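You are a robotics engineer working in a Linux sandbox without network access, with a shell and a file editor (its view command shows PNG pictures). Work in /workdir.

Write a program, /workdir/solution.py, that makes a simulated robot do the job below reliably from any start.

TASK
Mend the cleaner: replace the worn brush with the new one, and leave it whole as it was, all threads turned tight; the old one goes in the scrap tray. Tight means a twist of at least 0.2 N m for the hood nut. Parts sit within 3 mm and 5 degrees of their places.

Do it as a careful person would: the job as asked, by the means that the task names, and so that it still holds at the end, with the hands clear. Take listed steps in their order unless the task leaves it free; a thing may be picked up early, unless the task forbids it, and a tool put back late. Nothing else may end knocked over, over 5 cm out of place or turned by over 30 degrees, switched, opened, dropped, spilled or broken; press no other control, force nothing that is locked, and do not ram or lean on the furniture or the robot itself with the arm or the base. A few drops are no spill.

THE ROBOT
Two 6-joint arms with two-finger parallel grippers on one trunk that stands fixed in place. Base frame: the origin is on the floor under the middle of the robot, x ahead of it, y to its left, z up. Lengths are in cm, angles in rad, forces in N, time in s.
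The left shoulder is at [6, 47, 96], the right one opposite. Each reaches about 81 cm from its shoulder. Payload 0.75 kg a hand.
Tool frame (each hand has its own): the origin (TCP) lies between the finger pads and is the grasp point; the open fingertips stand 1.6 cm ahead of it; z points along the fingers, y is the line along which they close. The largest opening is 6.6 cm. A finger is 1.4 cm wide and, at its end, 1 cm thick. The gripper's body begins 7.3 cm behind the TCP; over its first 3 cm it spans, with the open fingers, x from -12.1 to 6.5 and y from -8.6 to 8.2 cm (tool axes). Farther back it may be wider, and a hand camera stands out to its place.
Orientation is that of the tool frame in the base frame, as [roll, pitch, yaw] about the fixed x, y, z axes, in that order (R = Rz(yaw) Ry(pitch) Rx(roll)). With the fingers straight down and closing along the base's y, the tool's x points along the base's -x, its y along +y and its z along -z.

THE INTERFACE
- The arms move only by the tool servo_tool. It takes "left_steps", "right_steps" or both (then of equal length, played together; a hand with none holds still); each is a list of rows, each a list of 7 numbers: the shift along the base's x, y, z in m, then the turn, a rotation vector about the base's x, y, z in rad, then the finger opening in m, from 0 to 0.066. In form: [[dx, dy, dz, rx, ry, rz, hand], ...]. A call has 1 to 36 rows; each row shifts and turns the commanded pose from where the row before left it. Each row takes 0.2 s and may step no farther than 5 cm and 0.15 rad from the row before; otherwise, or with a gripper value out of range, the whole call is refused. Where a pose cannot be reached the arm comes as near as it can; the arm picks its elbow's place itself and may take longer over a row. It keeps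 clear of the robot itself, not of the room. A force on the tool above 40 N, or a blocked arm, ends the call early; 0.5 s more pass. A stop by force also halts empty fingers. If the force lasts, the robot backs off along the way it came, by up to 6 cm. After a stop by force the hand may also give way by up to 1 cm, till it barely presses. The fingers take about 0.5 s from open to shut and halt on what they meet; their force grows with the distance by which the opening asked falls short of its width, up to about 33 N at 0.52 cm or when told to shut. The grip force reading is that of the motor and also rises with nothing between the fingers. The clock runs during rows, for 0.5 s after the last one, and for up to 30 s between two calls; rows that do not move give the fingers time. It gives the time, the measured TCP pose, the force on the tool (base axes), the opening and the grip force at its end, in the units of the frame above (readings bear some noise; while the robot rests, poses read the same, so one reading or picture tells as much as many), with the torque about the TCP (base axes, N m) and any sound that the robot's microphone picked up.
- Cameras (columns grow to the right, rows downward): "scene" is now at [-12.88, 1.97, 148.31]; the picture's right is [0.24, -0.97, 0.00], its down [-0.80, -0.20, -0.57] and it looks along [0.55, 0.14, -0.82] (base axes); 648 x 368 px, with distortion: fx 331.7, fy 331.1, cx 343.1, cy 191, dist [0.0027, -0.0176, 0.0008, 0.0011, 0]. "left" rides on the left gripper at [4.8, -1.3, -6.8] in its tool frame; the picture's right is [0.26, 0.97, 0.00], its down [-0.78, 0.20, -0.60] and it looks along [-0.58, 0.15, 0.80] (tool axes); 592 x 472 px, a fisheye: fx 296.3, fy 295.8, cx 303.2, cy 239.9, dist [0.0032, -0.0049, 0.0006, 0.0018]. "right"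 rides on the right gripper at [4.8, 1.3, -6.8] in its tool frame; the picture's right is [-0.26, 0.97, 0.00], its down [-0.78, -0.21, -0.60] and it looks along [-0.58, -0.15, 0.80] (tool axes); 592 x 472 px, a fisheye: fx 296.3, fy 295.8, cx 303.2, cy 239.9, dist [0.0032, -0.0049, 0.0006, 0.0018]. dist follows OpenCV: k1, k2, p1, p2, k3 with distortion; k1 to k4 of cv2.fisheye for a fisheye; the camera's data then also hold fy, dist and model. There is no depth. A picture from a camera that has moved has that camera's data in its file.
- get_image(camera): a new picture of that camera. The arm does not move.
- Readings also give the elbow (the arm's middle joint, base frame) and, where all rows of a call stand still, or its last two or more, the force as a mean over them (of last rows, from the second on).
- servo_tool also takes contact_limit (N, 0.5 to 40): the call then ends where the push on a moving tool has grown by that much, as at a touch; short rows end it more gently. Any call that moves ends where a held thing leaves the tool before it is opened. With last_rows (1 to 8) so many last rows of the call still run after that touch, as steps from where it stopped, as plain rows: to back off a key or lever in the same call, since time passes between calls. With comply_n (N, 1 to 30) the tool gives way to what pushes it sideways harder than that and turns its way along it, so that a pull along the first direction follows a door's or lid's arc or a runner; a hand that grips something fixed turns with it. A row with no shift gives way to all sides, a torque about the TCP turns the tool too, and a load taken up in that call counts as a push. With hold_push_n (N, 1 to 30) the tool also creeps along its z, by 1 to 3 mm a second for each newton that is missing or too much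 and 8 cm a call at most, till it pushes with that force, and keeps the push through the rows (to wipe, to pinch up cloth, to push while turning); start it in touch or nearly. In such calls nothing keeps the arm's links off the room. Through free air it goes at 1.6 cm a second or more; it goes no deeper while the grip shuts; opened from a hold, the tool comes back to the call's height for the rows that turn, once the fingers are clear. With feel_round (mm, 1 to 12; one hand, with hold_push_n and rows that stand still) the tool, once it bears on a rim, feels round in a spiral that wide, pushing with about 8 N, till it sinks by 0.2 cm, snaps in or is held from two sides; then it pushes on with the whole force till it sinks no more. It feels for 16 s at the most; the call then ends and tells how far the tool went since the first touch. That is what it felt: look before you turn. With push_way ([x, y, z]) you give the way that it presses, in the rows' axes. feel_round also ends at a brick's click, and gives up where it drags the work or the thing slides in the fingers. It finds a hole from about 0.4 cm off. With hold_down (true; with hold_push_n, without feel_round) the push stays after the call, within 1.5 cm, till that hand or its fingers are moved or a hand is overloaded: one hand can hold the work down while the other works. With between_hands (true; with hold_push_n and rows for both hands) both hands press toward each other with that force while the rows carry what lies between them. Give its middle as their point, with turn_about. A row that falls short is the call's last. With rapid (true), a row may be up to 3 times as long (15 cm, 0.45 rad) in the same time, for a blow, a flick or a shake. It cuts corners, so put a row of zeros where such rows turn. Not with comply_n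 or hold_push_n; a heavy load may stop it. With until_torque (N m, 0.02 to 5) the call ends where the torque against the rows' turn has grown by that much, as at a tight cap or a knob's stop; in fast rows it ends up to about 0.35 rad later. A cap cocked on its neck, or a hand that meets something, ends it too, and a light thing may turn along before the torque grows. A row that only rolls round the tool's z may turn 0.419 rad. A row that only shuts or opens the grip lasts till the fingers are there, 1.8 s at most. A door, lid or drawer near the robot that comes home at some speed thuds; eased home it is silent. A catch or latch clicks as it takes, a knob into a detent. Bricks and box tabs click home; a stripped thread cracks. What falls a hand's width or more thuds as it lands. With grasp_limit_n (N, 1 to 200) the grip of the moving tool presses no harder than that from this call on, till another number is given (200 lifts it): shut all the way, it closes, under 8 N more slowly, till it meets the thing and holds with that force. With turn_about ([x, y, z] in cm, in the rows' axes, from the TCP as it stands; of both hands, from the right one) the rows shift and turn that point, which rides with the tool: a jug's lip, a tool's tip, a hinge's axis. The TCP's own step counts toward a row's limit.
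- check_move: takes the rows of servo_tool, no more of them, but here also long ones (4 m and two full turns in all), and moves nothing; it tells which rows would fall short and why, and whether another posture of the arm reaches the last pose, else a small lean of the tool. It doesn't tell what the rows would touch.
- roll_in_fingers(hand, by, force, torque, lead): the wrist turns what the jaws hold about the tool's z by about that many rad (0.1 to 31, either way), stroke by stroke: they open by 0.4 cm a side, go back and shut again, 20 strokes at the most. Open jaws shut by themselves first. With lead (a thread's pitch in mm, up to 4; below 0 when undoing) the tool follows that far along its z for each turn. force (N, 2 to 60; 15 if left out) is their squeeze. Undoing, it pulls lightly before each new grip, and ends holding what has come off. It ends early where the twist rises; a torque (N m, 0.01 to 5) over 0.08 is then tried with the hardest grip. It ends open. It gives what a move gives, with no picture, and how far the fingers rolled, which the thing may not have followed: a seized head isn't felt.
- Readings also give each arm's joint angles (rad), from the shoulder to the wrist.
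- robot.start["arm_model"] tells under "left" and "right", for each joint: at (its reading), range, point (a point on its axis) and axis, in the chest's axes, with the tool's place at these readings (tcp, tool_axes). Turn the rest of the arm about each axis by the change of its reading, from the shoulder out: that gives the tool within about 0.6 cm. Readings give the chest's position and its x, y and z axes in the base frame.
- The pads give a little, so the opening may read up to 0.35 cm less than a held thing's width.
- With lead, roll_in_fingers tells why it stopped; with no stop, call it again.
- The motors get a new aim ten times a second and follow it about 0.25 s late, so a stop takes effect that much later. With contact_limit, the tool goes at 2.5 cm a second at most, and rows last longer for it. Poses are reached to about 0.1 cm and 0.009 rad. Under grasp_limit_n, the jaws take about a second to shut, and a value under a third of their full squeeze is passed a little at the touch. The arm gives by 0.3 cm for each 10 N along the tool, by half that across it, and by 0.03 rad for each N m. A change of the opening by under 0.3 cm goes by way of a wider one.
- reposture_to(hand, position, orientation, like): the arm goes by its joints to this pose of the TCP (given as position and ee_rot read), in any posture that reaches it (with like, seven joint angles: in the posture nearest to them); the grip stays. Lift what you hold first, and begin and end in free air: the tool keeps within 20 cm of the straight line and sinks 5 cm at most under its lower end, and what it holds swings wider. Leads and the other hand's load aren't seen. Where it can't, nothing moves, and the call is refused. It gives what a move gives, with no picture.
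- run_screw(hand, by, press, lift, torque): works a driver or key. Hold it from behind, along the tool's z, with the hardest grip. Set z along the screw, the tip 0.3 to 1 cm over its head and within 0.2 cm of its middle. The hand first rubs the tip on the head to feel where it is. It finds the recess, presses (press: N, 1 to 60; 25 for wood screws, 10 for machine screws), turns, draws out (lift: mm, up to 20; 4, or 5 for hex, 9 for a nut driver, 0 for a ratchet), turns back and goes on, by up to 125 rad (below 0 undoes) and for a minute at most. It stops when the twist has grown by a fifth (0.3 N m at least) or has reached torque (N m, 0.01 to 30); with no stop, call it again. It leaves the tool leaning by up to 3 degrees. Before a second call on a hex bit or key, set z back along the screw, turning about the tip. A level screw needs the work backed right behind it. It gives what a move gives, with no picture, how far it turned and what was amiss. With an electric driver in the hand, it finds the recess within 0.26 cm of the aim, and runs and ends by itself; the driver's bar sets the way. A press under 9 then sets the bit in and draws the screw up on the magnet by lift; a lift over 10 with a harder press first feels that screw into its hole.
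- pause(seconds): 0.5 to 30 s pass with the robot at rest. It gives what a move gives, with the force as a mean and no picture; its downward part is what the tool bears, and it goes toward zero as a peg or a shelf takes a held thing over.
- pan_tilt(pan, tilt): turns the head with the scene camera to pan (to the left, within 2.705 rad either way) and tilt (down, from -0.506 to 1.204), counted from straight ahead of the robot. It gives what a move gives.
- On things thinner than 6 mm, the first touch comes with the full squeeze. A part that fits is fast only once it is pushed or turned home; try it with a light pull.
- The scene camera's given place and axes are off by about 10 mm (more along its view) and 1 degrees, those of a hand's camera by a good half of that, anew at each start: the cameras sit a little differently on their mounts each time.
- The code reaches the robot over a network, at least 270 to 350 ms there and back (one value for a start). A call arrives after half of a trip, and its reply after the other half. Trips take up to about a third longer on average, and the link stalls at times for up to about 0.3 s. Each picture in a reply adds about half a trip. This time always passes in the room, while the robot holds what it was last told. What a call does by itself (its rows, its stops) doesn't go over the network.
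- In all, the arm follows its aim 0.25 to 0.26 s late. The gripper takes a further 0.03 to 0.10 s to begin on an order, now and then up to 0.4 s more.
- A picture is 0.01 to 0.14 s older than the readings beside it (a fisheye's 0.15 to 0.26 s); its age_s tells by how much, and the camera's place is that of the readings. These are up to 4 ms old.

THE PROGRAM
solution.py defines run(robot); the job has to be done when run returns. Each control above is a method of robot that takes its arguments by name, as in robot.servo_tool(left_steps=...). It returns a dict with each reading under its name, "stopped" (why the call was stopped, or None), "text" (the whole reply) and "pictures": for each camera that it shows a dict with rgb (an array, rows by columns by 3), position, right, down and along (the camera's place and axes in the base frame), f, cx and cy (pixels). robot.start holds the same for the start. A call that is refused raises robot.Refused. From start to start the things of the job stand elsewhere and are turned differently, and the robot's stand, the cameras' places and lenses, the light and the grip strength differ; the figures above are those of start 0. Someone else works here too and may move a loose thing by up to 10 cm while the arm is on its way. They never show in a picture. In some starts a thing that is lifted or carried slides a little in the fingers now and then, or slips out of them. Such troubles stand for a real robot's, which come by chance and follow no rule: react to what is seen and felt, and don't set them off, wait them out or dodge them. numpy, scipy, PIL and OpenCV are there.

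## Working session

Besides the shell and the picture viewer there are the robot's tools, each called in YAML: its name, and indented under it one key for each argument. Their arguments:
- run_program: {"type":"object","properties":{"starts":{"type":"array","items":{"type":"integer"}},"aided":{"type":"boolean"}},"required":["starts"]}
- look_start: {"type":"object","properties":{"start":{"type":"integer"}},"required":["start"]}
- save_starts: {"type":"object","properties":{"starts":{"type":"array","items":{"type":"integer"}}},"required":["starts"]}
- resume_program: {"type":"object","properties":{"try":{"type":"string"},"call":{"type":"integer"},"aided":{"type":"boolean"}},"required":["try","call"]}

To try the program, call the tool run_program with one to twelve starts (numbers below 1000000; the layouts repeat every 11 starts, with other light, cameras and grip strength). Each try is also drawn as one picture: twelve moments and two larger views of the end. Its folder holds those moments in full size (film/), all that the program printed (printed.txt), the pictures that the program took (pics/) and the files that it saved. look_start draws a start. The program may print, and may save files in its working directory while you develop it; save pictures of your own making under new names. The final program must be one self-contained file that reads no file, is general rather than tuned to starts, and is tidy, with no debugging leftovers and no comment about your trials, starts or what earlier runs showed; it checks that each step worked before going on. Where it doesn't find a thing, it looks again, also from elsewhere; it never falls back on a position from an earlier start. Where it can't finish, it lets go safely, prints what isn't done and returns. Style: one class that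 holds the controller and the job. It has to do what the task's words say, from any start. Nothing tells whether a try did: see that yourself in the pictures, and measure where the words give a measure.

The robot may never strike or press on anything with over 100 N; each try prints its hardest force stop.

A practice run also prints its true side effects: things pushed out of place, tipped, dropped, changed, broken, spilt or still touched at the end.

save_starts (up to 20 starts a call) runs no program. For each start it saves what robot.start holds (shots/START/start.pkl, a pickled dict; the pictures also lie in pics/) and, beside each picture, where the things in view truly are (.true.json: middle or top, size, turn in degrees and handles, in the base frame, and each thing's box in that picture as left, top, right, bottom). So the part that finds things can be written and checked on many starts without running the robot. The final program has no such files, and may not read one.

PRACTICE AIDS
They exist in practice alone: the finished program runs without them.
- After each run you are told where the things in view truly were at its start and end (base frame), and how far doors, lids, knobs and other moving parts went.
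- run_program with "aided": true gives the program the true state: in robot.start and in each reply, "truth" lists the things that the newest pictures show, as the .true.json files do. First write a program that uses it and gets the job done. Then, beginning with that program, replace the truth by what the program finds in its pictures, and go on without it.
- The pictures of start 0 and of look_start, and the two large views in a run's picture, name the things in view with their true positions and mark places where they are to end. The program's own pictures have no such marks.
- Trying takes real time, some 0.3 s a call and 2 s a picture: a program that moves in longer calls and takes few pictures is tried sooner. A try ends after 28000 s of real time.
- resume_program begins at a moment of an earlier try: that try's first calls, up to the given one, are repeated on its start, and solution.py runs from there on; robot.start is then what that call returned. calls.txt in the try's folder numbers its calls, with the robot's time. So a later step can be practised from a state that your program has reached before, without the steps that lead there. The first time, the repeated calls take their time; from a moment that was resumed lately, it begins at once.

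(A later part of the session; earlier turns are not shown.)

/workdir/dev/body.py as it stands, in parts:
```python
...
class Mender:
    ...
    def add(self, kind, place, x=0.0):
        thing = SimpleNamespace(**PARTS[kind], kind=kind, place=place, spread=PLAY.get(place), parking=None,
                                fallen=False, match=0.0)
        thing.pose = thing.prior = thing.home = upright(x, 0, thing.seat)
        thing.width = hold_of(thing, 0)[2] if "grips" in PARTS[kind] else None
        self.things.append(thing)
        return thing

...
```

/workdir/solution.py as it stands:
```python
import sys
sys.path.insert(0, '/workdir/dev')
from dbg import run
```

run_program:
  starts: [114,139]
  aided: true

```text
start 114: the program ran to its end; ended at 1354 s after 608 calls; force stops 0; side effects: none; picture: runs/058_start114/film.png
truly, at the start (base frame, cm): new brush middle [41.1, 14.0, 76.3], turned 1.0 degrees; brush hood middle [52.0, 11.7, 81.3], turned -135.0 degrees; splash guard middle [52.0, 11.7, 84.8], turned -135.0 degrees; hood nut middle [55.9, 15.6, 85.9], turned -135.0 degrees; hood nut middle [48.0, 7.7, 85.9], turned -135.0 degrees; scrap top [34.3, 3.9, 74.4], turned -135.0 degrees; scrap tray middle [34.3, 3.9, 75.2], turned -135.0 degrees; hold-down bar middle [73.2, 32.9, 74.6], turned -46.0 degrees
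truly, at the end (base frame, cm): bearing bridge middle [52.0, 11.7, 83.7], turned -135.0 degrees; brush hood middle [52.1, 11.7, 81.3], turned -135.0 degrees; splash guard middle [52.1, 11.7, 84.8], turned -135.0 degrees; hood nut middle [55.9, 15.6, 85.9], turned -23.0 degrees; hood nut middle [48.0, 7.7, 85.9], turned -29.0 degrees; worn brush middle [34.7, 3.9, 76.7], turned -135.0 degrees; scrap top [34.3, 3.9, 74.4], turned -135.0 degrees; scrap tray middle [34.3, 3.9, 75.2], turned -135.0 degrees
Trying again: the bridge didn't go down to its seat.
The cleaner is mended.
calls 608 t 1353.6 real 974 cpu 104

start 139: the program ran to its end; ended at 1490 s after 665 calls; force stops 0; side effects: none; picture: runs/058_start139/film.png
truly, at the start (base frame, cm): new brush middle [50.5, 28.9, 76.3], turned 52.0 degrees; brush hood middle [55.5, 15.2, 81.3], turned -135.0 degrees; splash guard middle [55.5, 15.2, 84.8], turned -135.0 degrees; hood nut middle [59.5, 19.2, 85.9], turned -135.0 degrees; hood nut middle [51.5, 11.3, 85.9], turned -135.0 degrees; scrap top [42.2, 9.4, 74.6], turned -134.0 degrees; scrap tray middle [42.2, 9.5, 75.5], turned -134.0 degrees
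truly, at the end (base frame, cm): bearing bridge middle [55.5, 15.2, 83.7], turned -135.0 degrees; brush hood middle [55.6, 15.2, 81.3], turned -135.0 degrees; splash guard middle [55.5, 15.2, 84.8], turned -136.0 degrees; hood nut middle [59.5, 19.2, 85.9], turned 13.0 degrees; hood nut middle [51.5, 11.3, 85.9], turned -20.0 degrees; worn brush middle [42.7, 9.4, 76.9], turned -138.0 degrees; scrap top [42.2, 9.4, 74.6], turned -134.0 degrees
The cleaner is mended.
calls 665 t 1489.5 real 1066 cpu 102
```

```bash
cd /workdir; grep -n "MISHAP\|!!\|make_room" runs/058_start114/log.txt runs/058_start139/log.txt; n=$(grep -n MISHAP runs/058_start114/log.txt | head -1 | cut -d: -f1); sed -n "$((n-45)),$((n+45))p" runs/058_start114/log.txt | cut -c1-230
```

```text
runs/058_start114/log.txt:396:[ 308  717.1] MISHAP Trying again: the bridge didn't go down to its seat.
[ 274  645.8]   push 12 [  -5.74    9.42   19.78 -149.98    0.13] err [-0.08  0.07 -0.07] dq [ 2.   -0.45  3.28 -0.78 -0.83  0.01] F [ 2.1 -1.8 -0.7] gap 1.48
[ 275  645.8]   look m=0.73 hand [  -5.81    9.51   19.69 -150.14    0.22] corr [ 0.02  0.02 -0.01] 0.0deg held m=0.78 [0.3  0.04 5.05] [ 0.18 -0.07] at [-6.09  9.41 14.64 29.86  0.39]
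[ 275  645.8] > fit_on brush
[ 276  650.4]   move 9 [  -1.43    0.23   19.65 -179.96    2.98] err [-0.2   0.08 -0.01] dq [ 3.17  2.62 -4.72  0.55  8.92  3.92] F [-10.7   8.5  -4.5] gap 1.48
[ 277  652.6]   move 3 [  -1.43    0.23   19.65 -179.96    2.98] err [ 0.09  0.03 -0.04] dq [-1.83  2.62 -3.72  0.55  3.92 -0.08] F [-7.8  7.4 -3.9] gap 1.48
[ 278  654.1]   fingers 0 (200,) 1.38 30.1 [  -1.3     0.26   19.61 -179.85    2.82]
[ 278  654.1]   > align
[ 279  654.1]     look m=0.87 hand [  -1.35    0.25   19.58 -179.84    2.81] corr [-0.05 -0.01 -0.03] 0.0deg held m=0.77 [0.25 0.05 5.32] [-0.98  0.44] at [-1.58  0.03 14.26  0.12  3.35]
[ 280  657.6]     move 5 [ -1.57  -0.01  15.63 179.99   1.12] err [-0.03  0.04 -0.07] dq [ 0.81 -4.44 10.7  -1.2  -7.25  2.51] F [-8.2  7.7 -4.1] gap 1.38
[ 281  657.6]     look m=0.77 hand [  -1.55    0.04   15.59 -179.92    1.2 ] corr [0.05 0.02 0.02] 0.0deg held m=0.78 [0.29 0.01 5.11] [ 0.14 -0.18] at [-1.74  0.02 10.47  0.08  1.29]
[ 282  661.2]   push 6 [ -1.43   0.    13.91 180.     0.23] err [-0.04 -0.02  0.14] dq [ 1.63 -3.23  1.69 -2.75 -1.43  1.97] F [-3.7  3.9 -1.7] gap 1.38
[ 283  665.5]   push 13 [ -1.43   0.     9.01 180.     0.23] err [ 0.04 -0.07  0.39] dq [-0.37 -7.95  2.36 -0.68 -1.38 -0.68] F [ 12.6 -10.4   6.5] gap 1.38
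[ 284  665.5]   look m=0.78 hand [ -1.4   -0.05   9.47 179.93   0.58] corr [-0.01  0.01  0.06] 0.0deg held m=0.73 [ 0.34 -0.02  4.83] [0.54 0.08] at [-1.74 -0.12  4.64 -0.07  0.8 ]
[ 286  668.9]   fingers 3.1 () 3.1 0.0 [ -1.36  -0.06   9.52 179.91   0.68]
[ 287  672.2]   push 7 [ -1.36  -0.06  16.2  179.91   1.04] err [ 0.01 -0.03 -0.12] dq [ -0.01  -3.14  10.17  -0.1  -10.74   0.33] F [-2.7  1.6 -2.6] gap 3.1
[ 287  672.2] == step 9
[ 287  672.2] > pick bridge
[ 288  673.2]   fingers 4.0 () 3.99 0.1 [ -1.35  -0.13  16.14 179.98   1.37]
[ 288  673.2]   > find bridge
[ 289  677.5]     move 13 [-10.98  14.97  16.2  180.     0.  ] err [ 0.08 -0.09  0.03] dq [ -0.97  -3.54   4.3   -2.57 -10.07  -0.49] F [ 4.2 -4.8  1. ] gap 3.99
[ 290  677.5]     look m=0.66 hand [-10.91  14.85  16.27 179.95   0.6 ] corr [-0.01 -0.03  0.03] 0.1deg
[ 290  677.5]     spot bridge True bench m=0.89 [-11.02  14.99   0.19   0.07   0.04]
[ 291  681.9]   move 3 [ -10.67   14.98   16.2  -179.93    0.04] err [-0.11 -0.17  0.64] dq [  2.37  -2.6  -19.32  -0.43  23.01   0.36] F [-4.6  4.5 -2.3] gap 3.99
[ 292  685.2]   move 8 [ -10.67   14.98    3.79 -179.93    0.04] err [ 0.12 -0.29  0.28] dq [ -2.63   1.48 -15.6   -2.37  16.19   1.68] F [ 1.4 -1.6 -2.9] gap 3.99
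[ 293  685.2]   look m=0.50 hand [ -10.55   14.69    4.07 -179.77    0.19] corr [0. 0. 0.] 0.0deg
[ 293  685.2]   spot bridge True bench m=0.96 [-10.92  14.97   0.05   0.3    0.27]
[ 294  688.5]   move 3 [ -10.57   14.97    3.05 -179.7     0.27] err [ 0.01 -0.09  0.23] dq [-0.49 -3.57 -3.46  0.39  6.11 -2.81] F [ 1.9 -2.9 -3.2] gap 3.99
[ 295  690.7]   move 3 [ -10.57   14.97    1.8  -179.7     0.27] err [0.02 0.04 0.18] dq [-0.5  -3.69 -0.87  0.72  7.65 -1.27] F [-0.3  0.9 -3.8] gap 3.99
[ 296  692.8]   fingers 0 (10,) 2.39 9.3 [ -10.55   15.03    1.97 -179.71    0.38]
[ 297  696.8]   push 12 [ -10.55   15.03   16.54 -179.71    0.38] err [ 0.   -0.07  0.33] dq [ 0.   -3.99 -5.94 -0.49  6.95 -2.65] F [-1.3  1.7 -2.8] gap 2.36
[ 298  696.8]   look m=0.82 hand [ -10.56   14.98   16.84 -179.89    0.29] corr [-0.01  0.02 -0.03] 0.1deg held m=0.95 [0.36 0.02 1.98] [-0.73 -0.56  0.15] at [-10.91  15.01  14.86  -0.04   1.18]
[ 298  696.8] > fit_on bridge
[ 299  702.0]   move 13 [   0.37    0.04   16.66 -179.84    1.78] err [ 0.   -0.18 -0.13] dq [  1.12  21.76 -37.28  -2.14  21.03   1.34] F [12.6 -9.4  1.1] gap 2.36
[ 300  703.5]   fingers 0 (200,) 2.33 31.5 [   0.33   -0.12   16.47 -179.83    1.49]
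[ 300  703.5]   > align
[ 301  703.5]        TRUE hood nut [(21.71, 10.68, 0.7, 77.0, 0), (16.83, 10.89, 0.7, 77.0, 0)]
[ 301  703.5]     look m=0.50 hand [   0.34   -0.1    16.44 -179.79    1.44] corr [ 0.01  0.02 -0.03] 0.1deg held m=0.92 [0.37 0.01 1.94] [-0.42 -0.26 -0.09] at [-0.05 -0.14 14.5   0.3   0.96]
[ 302  706.9]     move 4 [  0.38   0.    14.44 179.91   0.5 ] err [0.02 0.1  0.07] dq [-0.09 -3.78  4.9  -1.21  1.19 -1.75] F [ 3.1 -2.2 -2.3] gap 2.33
[ 303  706.9]     look m=0.69 hand [  0.38   0.11  14.5  179.81   0.33] corr [-0.01  0.01 -0.01] 0.0deg held m=0.95 [0.37 0.01 1.94] [-0.51 -0.25 -0.1 ] at [ 0.    0.11 12.56 -0.09  0.25]
[ 304  710.1]     move 3 [  0.38   0.01  14.44 179.9    0.56] err [ 0.02 -0.05  0.09] dq [ 0.17 -1.5  -0.05 -1.18 -2.2  -1.36] F [10.8 -8.1  0.1] gap 2.33
[ 305  710.1]     look m=0.61 hand [  0.39  -0.02  14.54 179.81   0.68] corr [-0.01  0.03  0.01] 0.1deg held m=0.92 [0.37 0.01 1.94] [-0.57 -0.25 -0.09] at [ 0.01 -0.03 12.6  -0.09  0.13]
[ 306  713.8]   push 6 [  0.38   0.01  12.94 179.91   0.62] err [0.02 0.   0.34] dq [-0.6  -3.81 -4.05  0.71  6.1   0.69] F [-5.6  4.1 -1.2] gap 2.33
[ 307  717.1]   push 8 [  0.38   0.01  10.74 179.91   0.62] err [ 0.02 -0.02  1.  ] dq [ -0.6  -13.26  -7.86   0.73  15.36   0.56] F [ 5.8 -4.8  9.5] gap 2.33
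[ 308  717.1]      TRUE hood nut [(21.71, 10.68, 0.7, 77.0, 0)]
[ 308  717.1]   look m=0.72 hand [  0.4   -0.03  11.8  179.95   0.97] corr [-0.01 -0.02  0.06] 0.1deg held m=0.95 [0.37 0.02 1.94] [-0.46 -0.27 -0.11] at [ 0.02 -0.05  9.86  0.06  0.48]
[ 308  717.1] MISHAP Trying again: the bridge didn't go down to its seat.
[ 309  720.7] push 6 [  0.39  -0.    16.59 179.96   1.77] err [-0.07 -0.08  0.43] dq [  1.01  -0.37 -13.57   0.97   9.42  -3.17] F [ 9.3 -7.3  1.3] gap 2.33
[ 309  720.7] > fit_on bridge
[ 310  723.0]   move 3 [  0.38   0.04  16.58 179.91   1.64] err [-0.07  0.   -0.05] dq [ 0.55 -0.37  2.41  1.69 -1.71 -2.68] F [ 1.7 -1.6 -1.9] gap 2.33
[ 311  725.2]   move 3 [  0.38   0.04  16.58 179.91   1.64] err [ 0.   -0.1   0.28] dq [-0.45 -0.37 -8.59  1.69  3.29 -2.68] F [12.3 -9.5  1.2] gap 2.33
[ 312  726.2]   fingers 0 (200,) 2.33 31.7 [  0.38  -0.05  16.81 179.78   1.92]
[ 312  726.2]   > align
[ 313  726.2]     look m=0.50 hand [  0.38  -0.05  16.81 179.79   1.94] corr [ 0.   -0.01  0.01] 0.0deg held m=0.93 [0.37 0.01 1.95] [-0.53 -0.31 -0.13] at [ 0.01 -0.11 14.87 -0.07  1.41]
[ 314  729.6]     move 4 [  0.38   0.    14.45 179.87   0.62] err [ 0.   -0.05  0.45] dq [-0.2  -5.25 -4.83  0.83  4.44 -1.53] F [ 5.1 -4.3  1.7] gap 2.33
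[ 315  729.6]     look m=0.50 hand [  0.39  -0.05  14.9  179.81   0.93] corr [ 0.01 -0.    0.01] 0.0deg held m=0.92 [0.37 0.01 1.94] [-0.62 -0.37 -0.1 ] at [ 0.   -0.06 12.96 -0.09  0.26]
[ 316  732.8]     move 3 [  0.38   0.01  14.44 179.9    0.72] err [-0.   -0.03  0.13] dq [ 0.22 -3.21  1.71 -0.4  -2.04 -1.26] F [-0.9  0.3 -1.4] gap 2.33
[ 317  732.8]        TRUE hood nut [(21.71, 10.68, 0.7, 77.0, 0), (16.83, 10.89, 0.7, 77.0, 0)]
[ 317  732.8]     look m=0.51 hand [  0.38  -0.03  14.59 179.82   0.91] corr [ 0.   -0.01  0.02] 0.0deg held m=0.93 [0.37 0.01 1.94] [-0.57 -0.37 -0.1 ] at [ 0.   -0.04 12.65 -0.07  0.28]
[ 318  736.5]   push 6 [  0.39   0.01  12.94 179.9    0.68] err [-0.   -0.03  0.21] dq [ 0.15  0.03 -7.01 -0.16  6.08  1.93] F [ 8.5 -7.3  2.6] gap 2.33
[ 319  739.6]   push 7 [  0.39   0.01  10.74 179.9    0.68] err [-0.01 -0.    0.6 ] dq [ 0.15 -9.37 -1.9  -0.16  7.37  1.92] F [ 8.9 -8.2  6.5] gap 2.33
[ 320  739.6]      TRUE hood nut [(21.71, 10.68, 0.7, 77.0, 0)]
[ 320  739.6]   look m=0.75 hand [  0.39  -0.02  11.31 179.95   0.87] corr [ 0.01 -0.02 -0.03] 0.0deg held m=0.93 [0.37 0.02 1.95] [-0.44 -0.47 -0.11] at [ 0.01 -0.03  9.36  0.07  0.38]
[ 322  743.0]   fingers 4.0 () 4.03 0.0 [  0.4   -0.09  11.69 179.95   1.02]
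[ 323  746.0]   push 6 [  0.4   -0.07  16.2  179.95   1.71] err [ 0.01 -0.06  0.04] dq [-0.01  2.72 -6.35  0.02  2.48  1.91] F [-6.4  5.1 -3.4] gap 4.03
[ 323  746.0] == step 10
[ 323  746.0] > pick hood
[ 324  747.2]   fingers 6.800000000000001 () 6.61 0.0 [   0.41   -0.15   16.3  -179.94    1.84]
[ 324  747.2]   > find hood
[ 325  751.1]     move 11 [   5.97   12.03   16.2  -180.      0.  ] err [-0.1  -0.05  0.32] dq [ 2.18 -8.12  2.23  0.16 -2.07  5.64] F [-0.3 -0.1 -1. ] gap 6.61
[ 326  751.1]        TRUE hood nut [(21.71, 10.68, 0.7, 77.0, 0), (16.83, 10.89, 0.7, 77.0, 0)]
[ 326  751.1]     look m=0.83 hand [   5.85   12.     16.44 -179.84    0.37] corr [-0.02  0.02 -0.08] 0.1deg
[ 326  751.1]     spot hood True bench m=0.97 [ 5.94 12.07 -0.01  0.26  0.21]
[ 327  754.5]   move 3 [   6.27   12.09   16.2  -179.74    0.21] err [ 0.03  0.   -0.09] dq [-0.5   4.23 -3.76 -0.34  4.11 -1.82] F [-2.1  0.7 -2.6] gap 6.61
[ 328  757.2]   move 5 [   6.27   12.09    8.91 -179.74    0.21] err [ 0.   -0.08  0.16] dq [-0.5  -0.54 -5.07  2.64  5.19  3.86] F [-0.8  0.6 -0.8] gap 6.61
[ 329  757.2]      TRUE hood nut [(21.71, 10.68, 0.7, 77.0, 0)]
[ 329  757.2]   look m=0.81 hand [   6.27   12.02    9.05 -179.44    0.17] corr [-0.01  0.01 -0.02] 0.0deg
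[ 329  757.2]   spot hood True bench m=0.87 [ 5.96 12.03  0.    0.25  0.36]
[ 330  760.6]   move 3 [   6.28   12.06    8.33 -179.75    0.36] err [0.02 0.08 0.18] dq [-0.85 -5.14  2.34 -0.04  3.07 -2.78] F [ 1.7 -0.9 -0.1] gap 6.61
[ 331  763.1]   move 4 [   6.28   12.05    5.6  -179.75    0.36] err [0.01 0.09 0.06] dq [-0.88 -2.33  1.88  0.53  2.72  1.15] F [-1.   1.  -2.3] gap 6.61
[ 332  763.1]      TRUE brush hood [(5.87, 12.09, 3.1, 0.0, 0)]
[ 332  765.1]   fingers 0 (10,) 5.21 9.2 [   6.27   12.1     5.67 -179.43    0.3 ]
[ 333  769.2]   push 12 [   6.27   12.1    20.31 -179.43    0.3 ] err [-0.08  0.04 -0.03] dq [ 0.   -1.9   4.18  3.2  -2.26 -2.67] F [-5.8  4.  -3.6] gap 5.21
[ 334  769.2]   look m=0.90 hand [   6.19   12.11   20.29 -179.56    0.36] corr [-0.   -0.03  0.01] 0.1deg held m=0.87 [ 0.21 -0.01  6.21] [ 0.23 -1.14 -0.04] at [ 5.98 12.05 14.08  0.49  1.3 ]
[ 334  769.2] > fit_on hood
[ 335  772.3]   push 3 [   6.19   12.11   20.98 -179.56    0.36] err [-0.04  0.    0.03] dq [ 0.   -0.72  0.14  1.97  0.58 -1.87] F [-1.5  0.7 -2.9] gap 5.21
[ 336  775.9]   move 10 [   0.33    0.03   20.97 -179.92    5.38] err [-0.03 -0.07 -0.13] dq [  0.46   9.23 -13.02   0.4    7.33  -0.1 ] F [ 7.7 -5.7  0.9] gap 5.21
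[ 337  777.4]   fingers 0 (200,) 5.15 32.8 [   0.32   -0.04   20.95 -179.96    5.29]
[ 337  777.4]   > align
[ 338  777.4]     look m=0.50 hand [   0.32   -0.04   20.95 -179.96    5.29] corr [0. 0. 0.] 0.0deg held m=0.86 [ 0.2  -0.    6.21] [ 0.15 -1.14 -0.08] at [ 0.07 -0.61 14.77  0.23  5.46]
[ 339  780.7]     move 4 [  0.32   0.01  19.21 180.     3.89] err [-0.07 -0.02  0.12] dq [ 0.35  0.6  -5.07  2.52  4.15  1.49] F [ 3.  -2.6 -0.5] gap 5.15
[ 340  780.7]     look m=0.50 hand [   0.25   -0.     19.32 -179.95    3.95] corr [0. 0. 0.] 0.0deg held m=0.83 [0.2  0.   6.21] [ 0.08 -1.18 -0.09] at [-0.03 -0.42 13.14  0.22  3.97]
```

```bash
cd /workdir; cp dev/body.py dev/body_v10.py; cp dev/geo.py dev/geo_v10.py; cp dev/mender.py dev/single_v10.py; python - <<'EOF'
import ast,re,collections
src=open('/workdir/dev/mender.py').read(); t=ast.parse(src)
words=collections.Counter(re.findall(r'\w+',src))
defs=set()
for n in ast.walk(t):
    if isinstance(n,ast.FunctionDef): defs.add(n.name)
    if isinstance(n,(ast.Import,ast.ImportFrom)): defs|={a.asname or a.name for a in n.names}
for n in t.body:
    if isinstance(n,ast.Assign): defs|={x.id for x in ast.walk(n.targets[0]) if isinstance(x,ast.Name)}
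print('used once only:',[d for d in defs if words[d]<2])
for f in ast.walk(t):
    if isinstance(f,ast.FunctionDef):
        st={x.id for x in ast.walk(f) if isinstance(x,ast.Name) and isinstance(x.ctx,ast.Store)}|{a.arg for a in f.args.args}
        ld={x.id for x in ast.walk(f) if isinstance(x,ast.Name) and isinstance(x.ctx,ast.Load)}
        u=st-ld-{'_','self'}
        if u: print(f.name,'unused',u)
print([w for w in ('open(','truth','pickle','TODO','debug','start 0','run 0') if w in src])
EOF
cp dev/mender.py solution.py; wc solution.py
```

```text
used once only: ['__init__', 'run']
[]
 1688 10494 88790 solution.py
```

run_program:
  starts: [312,313,314,315,316,317,318,319,320,321,322,323]

```text
start 312: the program ran to its end; ended at 1381 s after 615 calls; force stops 0; side effects: none; picture: runs/059_start312/film.png
truly, at the start (base frame, cm): new brush middle [41.1, 14.0, 76.3], turned 1.0 degrees; brush hood middle [52.0, 11.7, 81.3], turned -135.0 degrees; splash guard middle [52.0, 11.7, 84.8], turned -135.0 degrees; hood nut middle [55.9, 15.6, 85.9], turned -135.0 degrees; hood nut middle [48.0, 7.7, 85.9], turned -135.0 degrees; scrap top [34.3, 3.9, 74.4], turned -135.0 degrees; scrap tray middle [34.3, 3.9, 75.2], turned -135.0 degrees
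truly, at the end (base frame, cm): bearing bridge middle [52.0, 11.6, 83.7], turned -135.0 degrees; brush hood middle [52.0, 11.5, 81.3], turned -135.0 degrees; splash guard middle [52.0, 11.6, 84.8], turned -135.0 degrees; hood nut middle [55.9, 15.6, 85.9], turned -26.0 degrees; hood nut middle [48.0, 7.7, 85.9], turned -30.0 degrees; worn brush middle [34.6, 3.7, 76.7], turned -135.0 degrees; scrap top [34.3, 3.9, 74.4], turned -135.0 degrees; scrap tray middle [34.3, 3.9, 75.2], turned -135.0 degrees
Trying again: the nut has moved.
The cleaner is mended.

start 313: the program ran to its end; ended at 1517 s after 692 calls; force stops 0; side effects: none; picture: runs/059_start313/film.png
truly, at the start (base frame, cm): new brush middle [54.9, 27.6, 76.3], turned 62.0 degrees; brush hood middle [52.0, 11.7, 81.3], turned -135.0 degrees; splash guard middle [52.0, 11.7, 84.8], turned -135.0 degrees; hood nut middle [55.9, 15.6, 85.9], turned -135.0 degrees; hood nut middle [48.0, 7.7, 85.9], turned -135.0 degrees; scrap top [34.3, 3.9, 74.4], turned -135.0 degrees; scrap tray middle [34.3, 3.9, 75.2], turned -135.0 degrees
truly, at the end (base frame, cm): new brush middle [50.8, 10.4, 80.7], turned 97.0 degrees; bearing bridge middle [52.0, 11.6, 83.7], turned -135.0 degrees; brush hood middle [52.0, 11.6, 81.3], turned -135.0 degrees; splash guard middle [52.0, 11.6, 84.8], turned -135.0 degrees; hood nut middle [55.9, 15.6, 85.9], turned -156.0 degrees; hood nut middle [48.0, 7.7, 85.9], turned -38.0 degrees; worn brush middle [34.5, 3.5, 76.7], turned -157.0 degrees; scrap top [34.3, 3.9, 74.4], turned -135.0 degrees; scrap tray middle [34.3, 3.9, 75.2], turned -135.0 degrees
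Trying again: the bridge didn't go down to its seat.
The cleaner is mended.

start 314: the program ran to its end; ended at 1296 s after 596 calls; force stops 0; side effects: none; picture: runs/059_start314/film.png
truly, at the start (base frame, cm): new brush middle [53.6, 38.5, 76.3], turned 60.0 degrees; brush hood middle [48.4, 22.3, 81.3], turned -135.0 degrees; splash guard middle [48.4, 22.3, 84.8], turned -135.0 degrees; hood nut middle [52.4, 26.2, 85.9], turned -135.0 degrees; hood nut middle [44.5, 18.3, 85.9], turned -135.0 degrees; scrap top [30.8, 14.5, 74.4], turned -135.0 degrees; scrap tray middle [30.8, 14.5, 75.2], turned -135.0 degrees; leaflet middle [64.3, 4.1, 87.3], turned -125.0 degrees
truly, at the end (base frame, cm): bearing bridge middle [48.5, 22.3, 83.7], turned -135.0 degrees; brush hood middle [48.6, 22.3, 81.3], turned -135.0 degrees; splash guard middle [48.4, 22.2, 84.8], turned -135.0 degrees; hood nut middle [52.4, 26.2, 85.9], turned 33.0 degrees; hood nut middle [44.5, 18.3, 85.9], turned -31.0 degrees; worn brush middle [30.8, 14.7, 76.7], turned -135.0 degrees; scrap top [30.8, 14.5, 74.4], turned -135.0 degrees
The cleaner is mended.

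start 315: the program ran to its end; ended at 1306 s after 603 calls; force stops 0; side effects: none; picture: runs/059_start315/film.png
truly, at the start (base frame, cm): new brush middle [50.6, 28.8, 76.3], turned 52.0 degrees; brush hood middle [55.5, 15.2, 81.3], turned -135.0 degrees; splash guard middle [55.5, 15.2, 84.8], turned -135.0 degrees; hood nut middle [59.5, 19.2, 85.9], turned -135.0 degrees; hood nut middle [51.5, 11.2, 85.9], turned -135.0 degrees; scrap top [42.2, 9.4, 74.6], turned -134.0 degrees; scrap tray middle [42.2, 9.4, 75.5], turned -134.0 degrees
truly, at the end (base frame, cm): bearing bridge middle [55.6, 15.2, 83.7], turned -135.0 degrees; brush hood middle [55.5, 15.2, 81.3], turned -135.0 degrees; splash guard middle [55.6, 15.2, 84.8], turned -135.0 degrees; hood nut middle [59.5, 19.2, 85.9], turned 13.0 degrees; hood nut middle [51.5, 11.2, 85.9], turned -36.0 degrees; worn brush middle [42.4, 9.4, 76.9], turned -136.0 degrees; scrap top [42.2, 9.4, 74.6], turned -134.0 degrees
The cleaner is mended.

start 316: the program ran to its end; ended at 1470 s after 660 calls; force stops 1, the hardest at 40 N; side effects: none; picture: runs/059_start316/film.png
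truly, at the start (base frame, cm): new brush middle [38.0, 9.5, 76.3], turned -131.0 degrees; brush hood middle [52.0, 11.7, 81.3], turned -135.0 degrees; splash guard middle [52.0, 11.7, 84.8], turned -135.0 degrees; hood nut middle [55.9, 15.6, 85.9], turned -135.0 degrees; hood nut middle [48.0, 7.7, 85.9], turned -135.0 degrees; scrap top [52.9, -0.6, 74.4], turned 110.0 degrees; scrap tray middle [52.9, -0.6, 75.2], turned 110.0 degrees; leaflet middle [71.1, -11.3, 87.3], turned -131.0 degrees
truly, at the end (base frame, cm): bearing bridge middle [52.0, 11.7, 83.7], turned -135.0 degrees; brush hood middle [52.1, 11.7, 81.3], turned -135.0 degrees; splash guard middle [52.1, 11.7, 84.8], turned -135.0 degrees; hood nut middle [55.9, 15.6, 85.9], turned -33.0 degrees; hood nut middle [48.0, 7.7, 85.9], turned -35.0 degrees; worn brush middle [53.0, 0.0, 76.7], turned -64.0 degrees; scrap top [52.9, -0.6, 74.4], turned 110.0 degrees
Trying again: the guard has moved.
Trying again: stopped in row 6 (left hand): the force on the tool passed its limit at 40 N (the readings are from after the stop); the commanded pose is now the measured one.
The cleaner is mended.

start 317: the program ran to its end; ended at 1334 s after 612 calls; force stops 0; side effects: none; picture: runs/059_start317/film.png
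truly, at the start (base frame, cm): new brush middle [59.3, 38.0, 76.3], turned -85.0 degrees; brush hood middle [52.0, 18.8, 81.3], turned -135.0 degrees; splash guard middle [52.0, 18.8, 84.8], turned -135.0 degrees; hood nut middle [55.9, 22.7, 85.9], turned -135.0 degrees; hood nut middle [48.0, 14.8, 85.9], turned -135.0 degrees; scrap top [34.3, 11.0, 74.4], turned -135.0 degrees; scrap tray middle [34.3, 11.0, 75.2], turned -135.0 degrees; hold-down bar middle [73.2, 40.0, 74.6], turned -46.0 degrees
truly, at the end (base frame, cm): bearing bridge middle [52.0, 18.7, 83.7], turned -135.0 degrees; brush hood middle [52.0, 18.7, 81.3], turned -135.0 degrees; splash guard middle [52.0, 18.7, 84.8], turned -135.0 degrees; hood nut middle [55.9, 22.7, 85.9], turned -43.0 degrees; hood nut middle [48.0, 14.8, 85.9], turned -30.0 degrees; worn brush middle [34.6, 10.8, 76.7], turned -138.0 degrees; scrap top [34.3, 11.0, 74.4], turned -135.0 degrees
Trying again: the guard left the fingers.
The cleaner is mended.

start 318: the program ran to its end; ended at 1532 s after 684 calls; force stops 0; side effects: none; picture: runs/059_start318/film.png
truly, at the start (base frame, cm): new brush middle [56.3, 38.2, 76.3], turned 62.0 degrees; brush hood middle [55.5, 15.2, 81.3], turned -135.0 degrees; splash guard middle [55.5, 15.2, 84.8], turned -135.0 degrees; hood nut middle [59.5, 19.2, 85.9], turned -135.0 degrees; hood nut middle [51.5, 11.2, 85.9], turned -135.0 degrees; scrap top [44.3, 6.0, 74.6], turned -162.0 degrees; scrap tray middle [44.3, 6.0, 75.5], turned -162.0 degrees; leaflet middle [74.1, -4.8, 87.3], turned -144.0 degrees
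truly, at the end (base frame, cm): new brush middle [54.3, 13.9, 80.7], turned 68.0 degrees; bearing bridge middle [55.5, 15.1, 83.7], turned -135.0 degrees; brush hood middle [55.5, 15.1, 81.3], turned -135.0 degrees; splash guard middle [55.5, 15.1, 84.8], turned -135.0 degrees; hood nut middle [59.5, 19.2, 85.9], turned 18.0 degrees; hood nut middle [51.5, 11.2, 85.9], turned -49.0 degrees; worn brush middle [44.5, 5.8, 76.9], turned -154.0 degrees; scrap top [44.3, 6.0, 74.6], turned -162.0 degrees
Trying again: the guard didn't go down to its seat.
The cleaner is mended.

start 319: the program ran to its end; ended at 1319 s after 600 calls; force stops 0; side effects: none; picture: runs/059_start319/film.png
truly, at the start (base frame, cm): new brush middle [52.4, 38.8, 76.3], turned 24.0 degrees; brush hood middle [52.0, 18.7, 81.3], turned -135.0 degrees; splash guard middle [52.0, 18.7, 84.8], turned -135.0 degrees; hood nut middle [55.9, 22.7, 85.9], turned -135.0 degrees; hood nut middle [48.0, 14.8, 85.9], turned -135.0 degrees; scrap top [34.3, 11.0, 74.4], turned -135.0 degrees; scrap tray middle [34.3, 11.0, 75.2], turned -135.0 degrees; leaflet middle [69.9, 2.6, 87.3], turned -142.0 degrees
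truly, at the end (base frame, cm): bearing bridge middle [52.1, 18.7, 83.7], turned -135.0 degrees; brush hood middle [52.1, 18.7, 81.3], turned -135.0 degrees; splash guard middle [52.0, 18.7, 84.8], turned -135.0 degrees; hood nut middle [55.9, 22.7, 85.9], turned -44.0 degrees; hood nut middle [48.0, 14.8, 85.9], turned -41.0 degrees; worn brush middle [34.5, 10.8, 76.7], turned -135.0 degrees; scrap top [34.3, 10.9, 74.4], turned -135.0 degrees
The cleaner is mended.

start 320: the program ran to its end; ended at 1505 s after 678 calls; force stops 0; side effects: none; picture: runs/059_start320/film.png
truly, at the start (base frame, cm): new brush middle [42.3, 15.6, 76.3], turned 54.0 degrees; brush hood middle [52.0, 11.7, 81.3], turned -135.0 degrees; splash guard middle [52.0, 11.7, 84.8], turned -135.0 degrees; hood nut middle [55.9, 15.6, 85.9], turned -135.0 degrees; hood nut middle [48.0, 7.7, 85.9], turned -135.0 degrees; scrap top [34.3, 3.9, 74.4], turned -135.0 degrees; scrap tray middle [34.3, 3.9, 75.2], turned -135.0 degrees
truly, at the end (base frame, cm): bearing bridge middle [52.0, 11.7, 83.7], turned -135.0 degrees; brush hood middle [52.0, 11.7, 81.3], turned -135.0 degrees; splash guard middle [52.0, 11.7, 84.8], turned -135.0 degrees; hood nut middle [55.9, 15.6, 85.9], turned -29.0 degrees; hood nut middle [48.0, 7.7, 85.9], turned -38.0 degrees; worn brush middle [34.7, 3.7, 76.7], turned -135.0 degrees; scrap top [34.3, 3.9, 74.4], turned -135.0 degrees; scrap tray middle [34.3, 3.9, 75.2], turned -135.0 degrees
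The cleaner is mended.

start 321: the program ran to its end; ended at 1403 s after 618 calls; force stops 0; side effects: none; picture: runs/059_start321/film.png
truly, at the start (base frame, cm): new brush middle [65.5, 11.0, 76.3], turned -133.0 degrees; brush hood middle [52.0, 11.7, 81.3], turned -135.0 degrees; splash guard middle [52.0, 11.7, 84.8], turned -135.0 degrees; hood nut middle [55.9, 15.6, 85.9], turned -135.0 degrees; hood nut middle [48.0, 7.7, 85.9], turned -135.0 degrees; scrap top [42.9, -0.5, 74.6], turned 5.0 degrees; scrap tray middle [42.9, -0.6, 75.5], turned 5.0 degrees; hold-down bar middle [73.2, 32.9, 74.6], turned -46.0 degrees; hold-down bar middle [76.7, 36.4, 74.6], turned -45.0 degrees
truly, at the end (base frame, cm): new brush middle [50.8, 10.5, 80.7], turned -68.0 degrees; bearing bridge middle [52.1, 11.7, 83.7], turned -135.0 degrees; brush hood middle [52.1, 11.7, 81.3], turned -135.0 degrees; splash guard middle [52.1, 11.7, 84.8], turned -135.0 degrees; hood nut middle [55.9, 15.6, 85.9], turned -37.0 degrees; hood nut middle [48.0, 7.7, 85.9], turned -39.0 degrees; worn brush middle [43.2, -0.7, 76.9], turned -85.0 degrees; scrap top [42.9, -0.5, 74.6], turned 5.0 degrees; scrap tray middle [42.9, -0.6, 75.5], turned 5.0 degrees
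The cleaner is mended.

start 322: the program ran to its end; ended at 1262 s after 583 calls; force stops 0; side effects: none; picture: runs/059_start322/film.png
truly, at the start (base frame, cm): new brush middle [48.3, 27.8, 76.3], turned -99.0 degrees; brush hood middle [52.0, 18.8, 81.3], turned -135.0 degrees; splash guard middle [52.0, 18.8, 84.8], turned -135.0 degrees; hood nut middle [55.9, 22.7, 85.9], turned -135.0 degrees; hood nut middle [48.0, 14.8, 85.9], turned -135.0 degrees; scrap top [41.5, 9.4, 74.8], turned 154.0 degrees; scrap tray middle [41.5, 9.3, 75.6], turned 154.0 degrees
truly, at the end (base frame, cm): bearing bridge middle [52.0, 18.7, 83.7], turned -135.0 degrees; brush hood middle [52.0, 18.7, 81.3], turned -135.0 degrees; splash guard middle [52.0, 18.7, 84.8], turned -135.0 degrees; hood nut middle [55.9, 22.7, 85.9], turned -47.0 degrees; hood nut middle [48.0, 14.8, 85.9], turned -34.0 degrees; worn brush middle [41.6, 9.4, 77.1], turned -133.0 degrees; scrap top [41.5, 9.4, 74.8], turned 154.0 degrees
The cleaner is mended.

start 323: the program ran to its end; ended at 1367 s after 620 calls; force stops 0; side effects: none; picture: runs/059_start323/film.png
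truly, at the start (base frame, cm): new brush middle [41.1, 14.0, 76.3], turned 1.0 degrees; brush hood middle [52.0, 11.7, 81.3], turned -135.0 degrees; splash guard middle [52.0, 11.7, 84.8], turned -135.0 degrees; hood nut middle [55.9, 15.6, 85.9], turned -135.0 degrees; hood nut middle [48.0, 7.7, 85.9], turned -135.0 degrees; scrap top [34.3, 3.9, 74.4], turned -135.0 degrees; scrap tray middle [34.3, 3.9, 75.2], turned -135.0 degrees
truly, at the end (base frame, cm): bearing bridge middle [52.0, 11.6, 83.7], turned -135.0 degrees; brush hood middle [52.1, 11.7, 81.3], turned -135.0 degrees; splash guard middle [52.0, 11.6, 84.8], turned -135.0 degrees; hood nut middle [55.9, 15.6, 85.9], turned -23.0 degrees; hood nut middle [48.0, 7.7, 85.9], turned -39.0 degrees; worn brush middle [34.5, 3.5, 76.7], turned -135.0 degrees; scrap top [34.3, 3.9, 74.4], turned -135.0 degrees; scrap tray middle [34.3, 3.9, 75.2], turned -135.0 degrees
Trying again: the hood has moved.
The cleaner is mended.
```

```bash
cd /workdir; ls runs/059_start316 runs/059_start316/pics | head -30; head -c 1500 runs/059_start316/calls.txt; echo; grep -n -i "stop\|limit" runs/059_start316/calls.txt | head -20 | cut -c1-300; cat runs/059_start316/printed.txt
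```

```text
runs/059_start316:
calls.txt
film
film.png
pics
printed.txt
solution.py

runs/059_start316/pics:
000_left.json
000_left.png
000_right.json
000_right.png
000_scene.json
000_scene.png
004_left.json
004_left.png
007_left.json
007_left.png
009_left.json
009_left.png
011_left.json
011_left.png
013_scene.json
013_scene.png
016_left.json
016_left.png
019_left.json
019_left.png
022_left.json
1 1.9 s reposture_to
2 3.5 s reposture_to
3 4.7 s servo_tool
4 5.1 s get_image
5 6.5 s servo_tool
6 6.9 s get_image
7 8.3 s servo_tool
8 8.7 s get_image
9 10.3 s servo_tool
10 10.7 s get_image
11 11.6 s get_image
12 26.3 s servo_tool
13 26.6 s get_image
14 60.7 s servo_tool
15 61.0 s get_image
16 67.5 s servo_tool
17 67.9 s get_image
18 74.0 s servo_tool
19 74.3 s get_image
20 79.0 s servo_tool
21 79.4 s get_image
22 85.6 s servo_tool
23 91.9 s servo_tool
24 92.3 s get_image
25 95.6 s servo_tool
26 97.9 s servo_tool
27 99.2 s servo_tool
28 102.8 s servo_tool
29 104.1 s servo_tool
30 105.4 s servo_tool
31 108.1 s servo_tool
32 113.3 s servo_tool
33 113.7 s get_image
34 116.7 s servo_tool
35 117.9 s servo_tool
36 121.6 s servo_tool
37 122.9 s servo_tool
38 124.1 s servo_tool
39 126.6 s servo_tool
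40 131.9 s servo_tool
41 134.2 s servo_tool
42 134.5 s get_image
43 137.5 s servo_tool
44 138.7 s servo_tool
45 142.4 s servo_tool
46 143.7 s servo_tool
47 144.9 s servo_tool
48 147.6 s servo_tool
49 152.9 s servo_tool
50 153.2 s get_image
51 156.3 s servo_tool
52 158.6 s servo_tool
53 159.8 s servo_tool
54 163.5 s servo_tool
55 164.8 s servo_tool
56 166.0 s servo_tool
57 168.7 s servo_tool
58 174.0 s servo_tool
59 174.3 s get_image
60 177.5 s servo_tool
61 178.8 s servo_tool
62 182.4 s servo_tool
63 183.7 s servo_tool
64 185.0 s servo_tool
65 187.4 s servo_tool
66 192.8 s servo_tool
67 193.1 s get_image
68 196.2 s servo_tool
69 198.5 s servo_tool
70 201.0 s servo_tool
71 202.3 s servo
Trying again: the guard has moved.
Trying again: stopped in row 6 (left hand): the force on the tool passed its limit at 40 N (the readings are from after the stop); the commanded pose is now the measured one.
The cleaner is mended.
```

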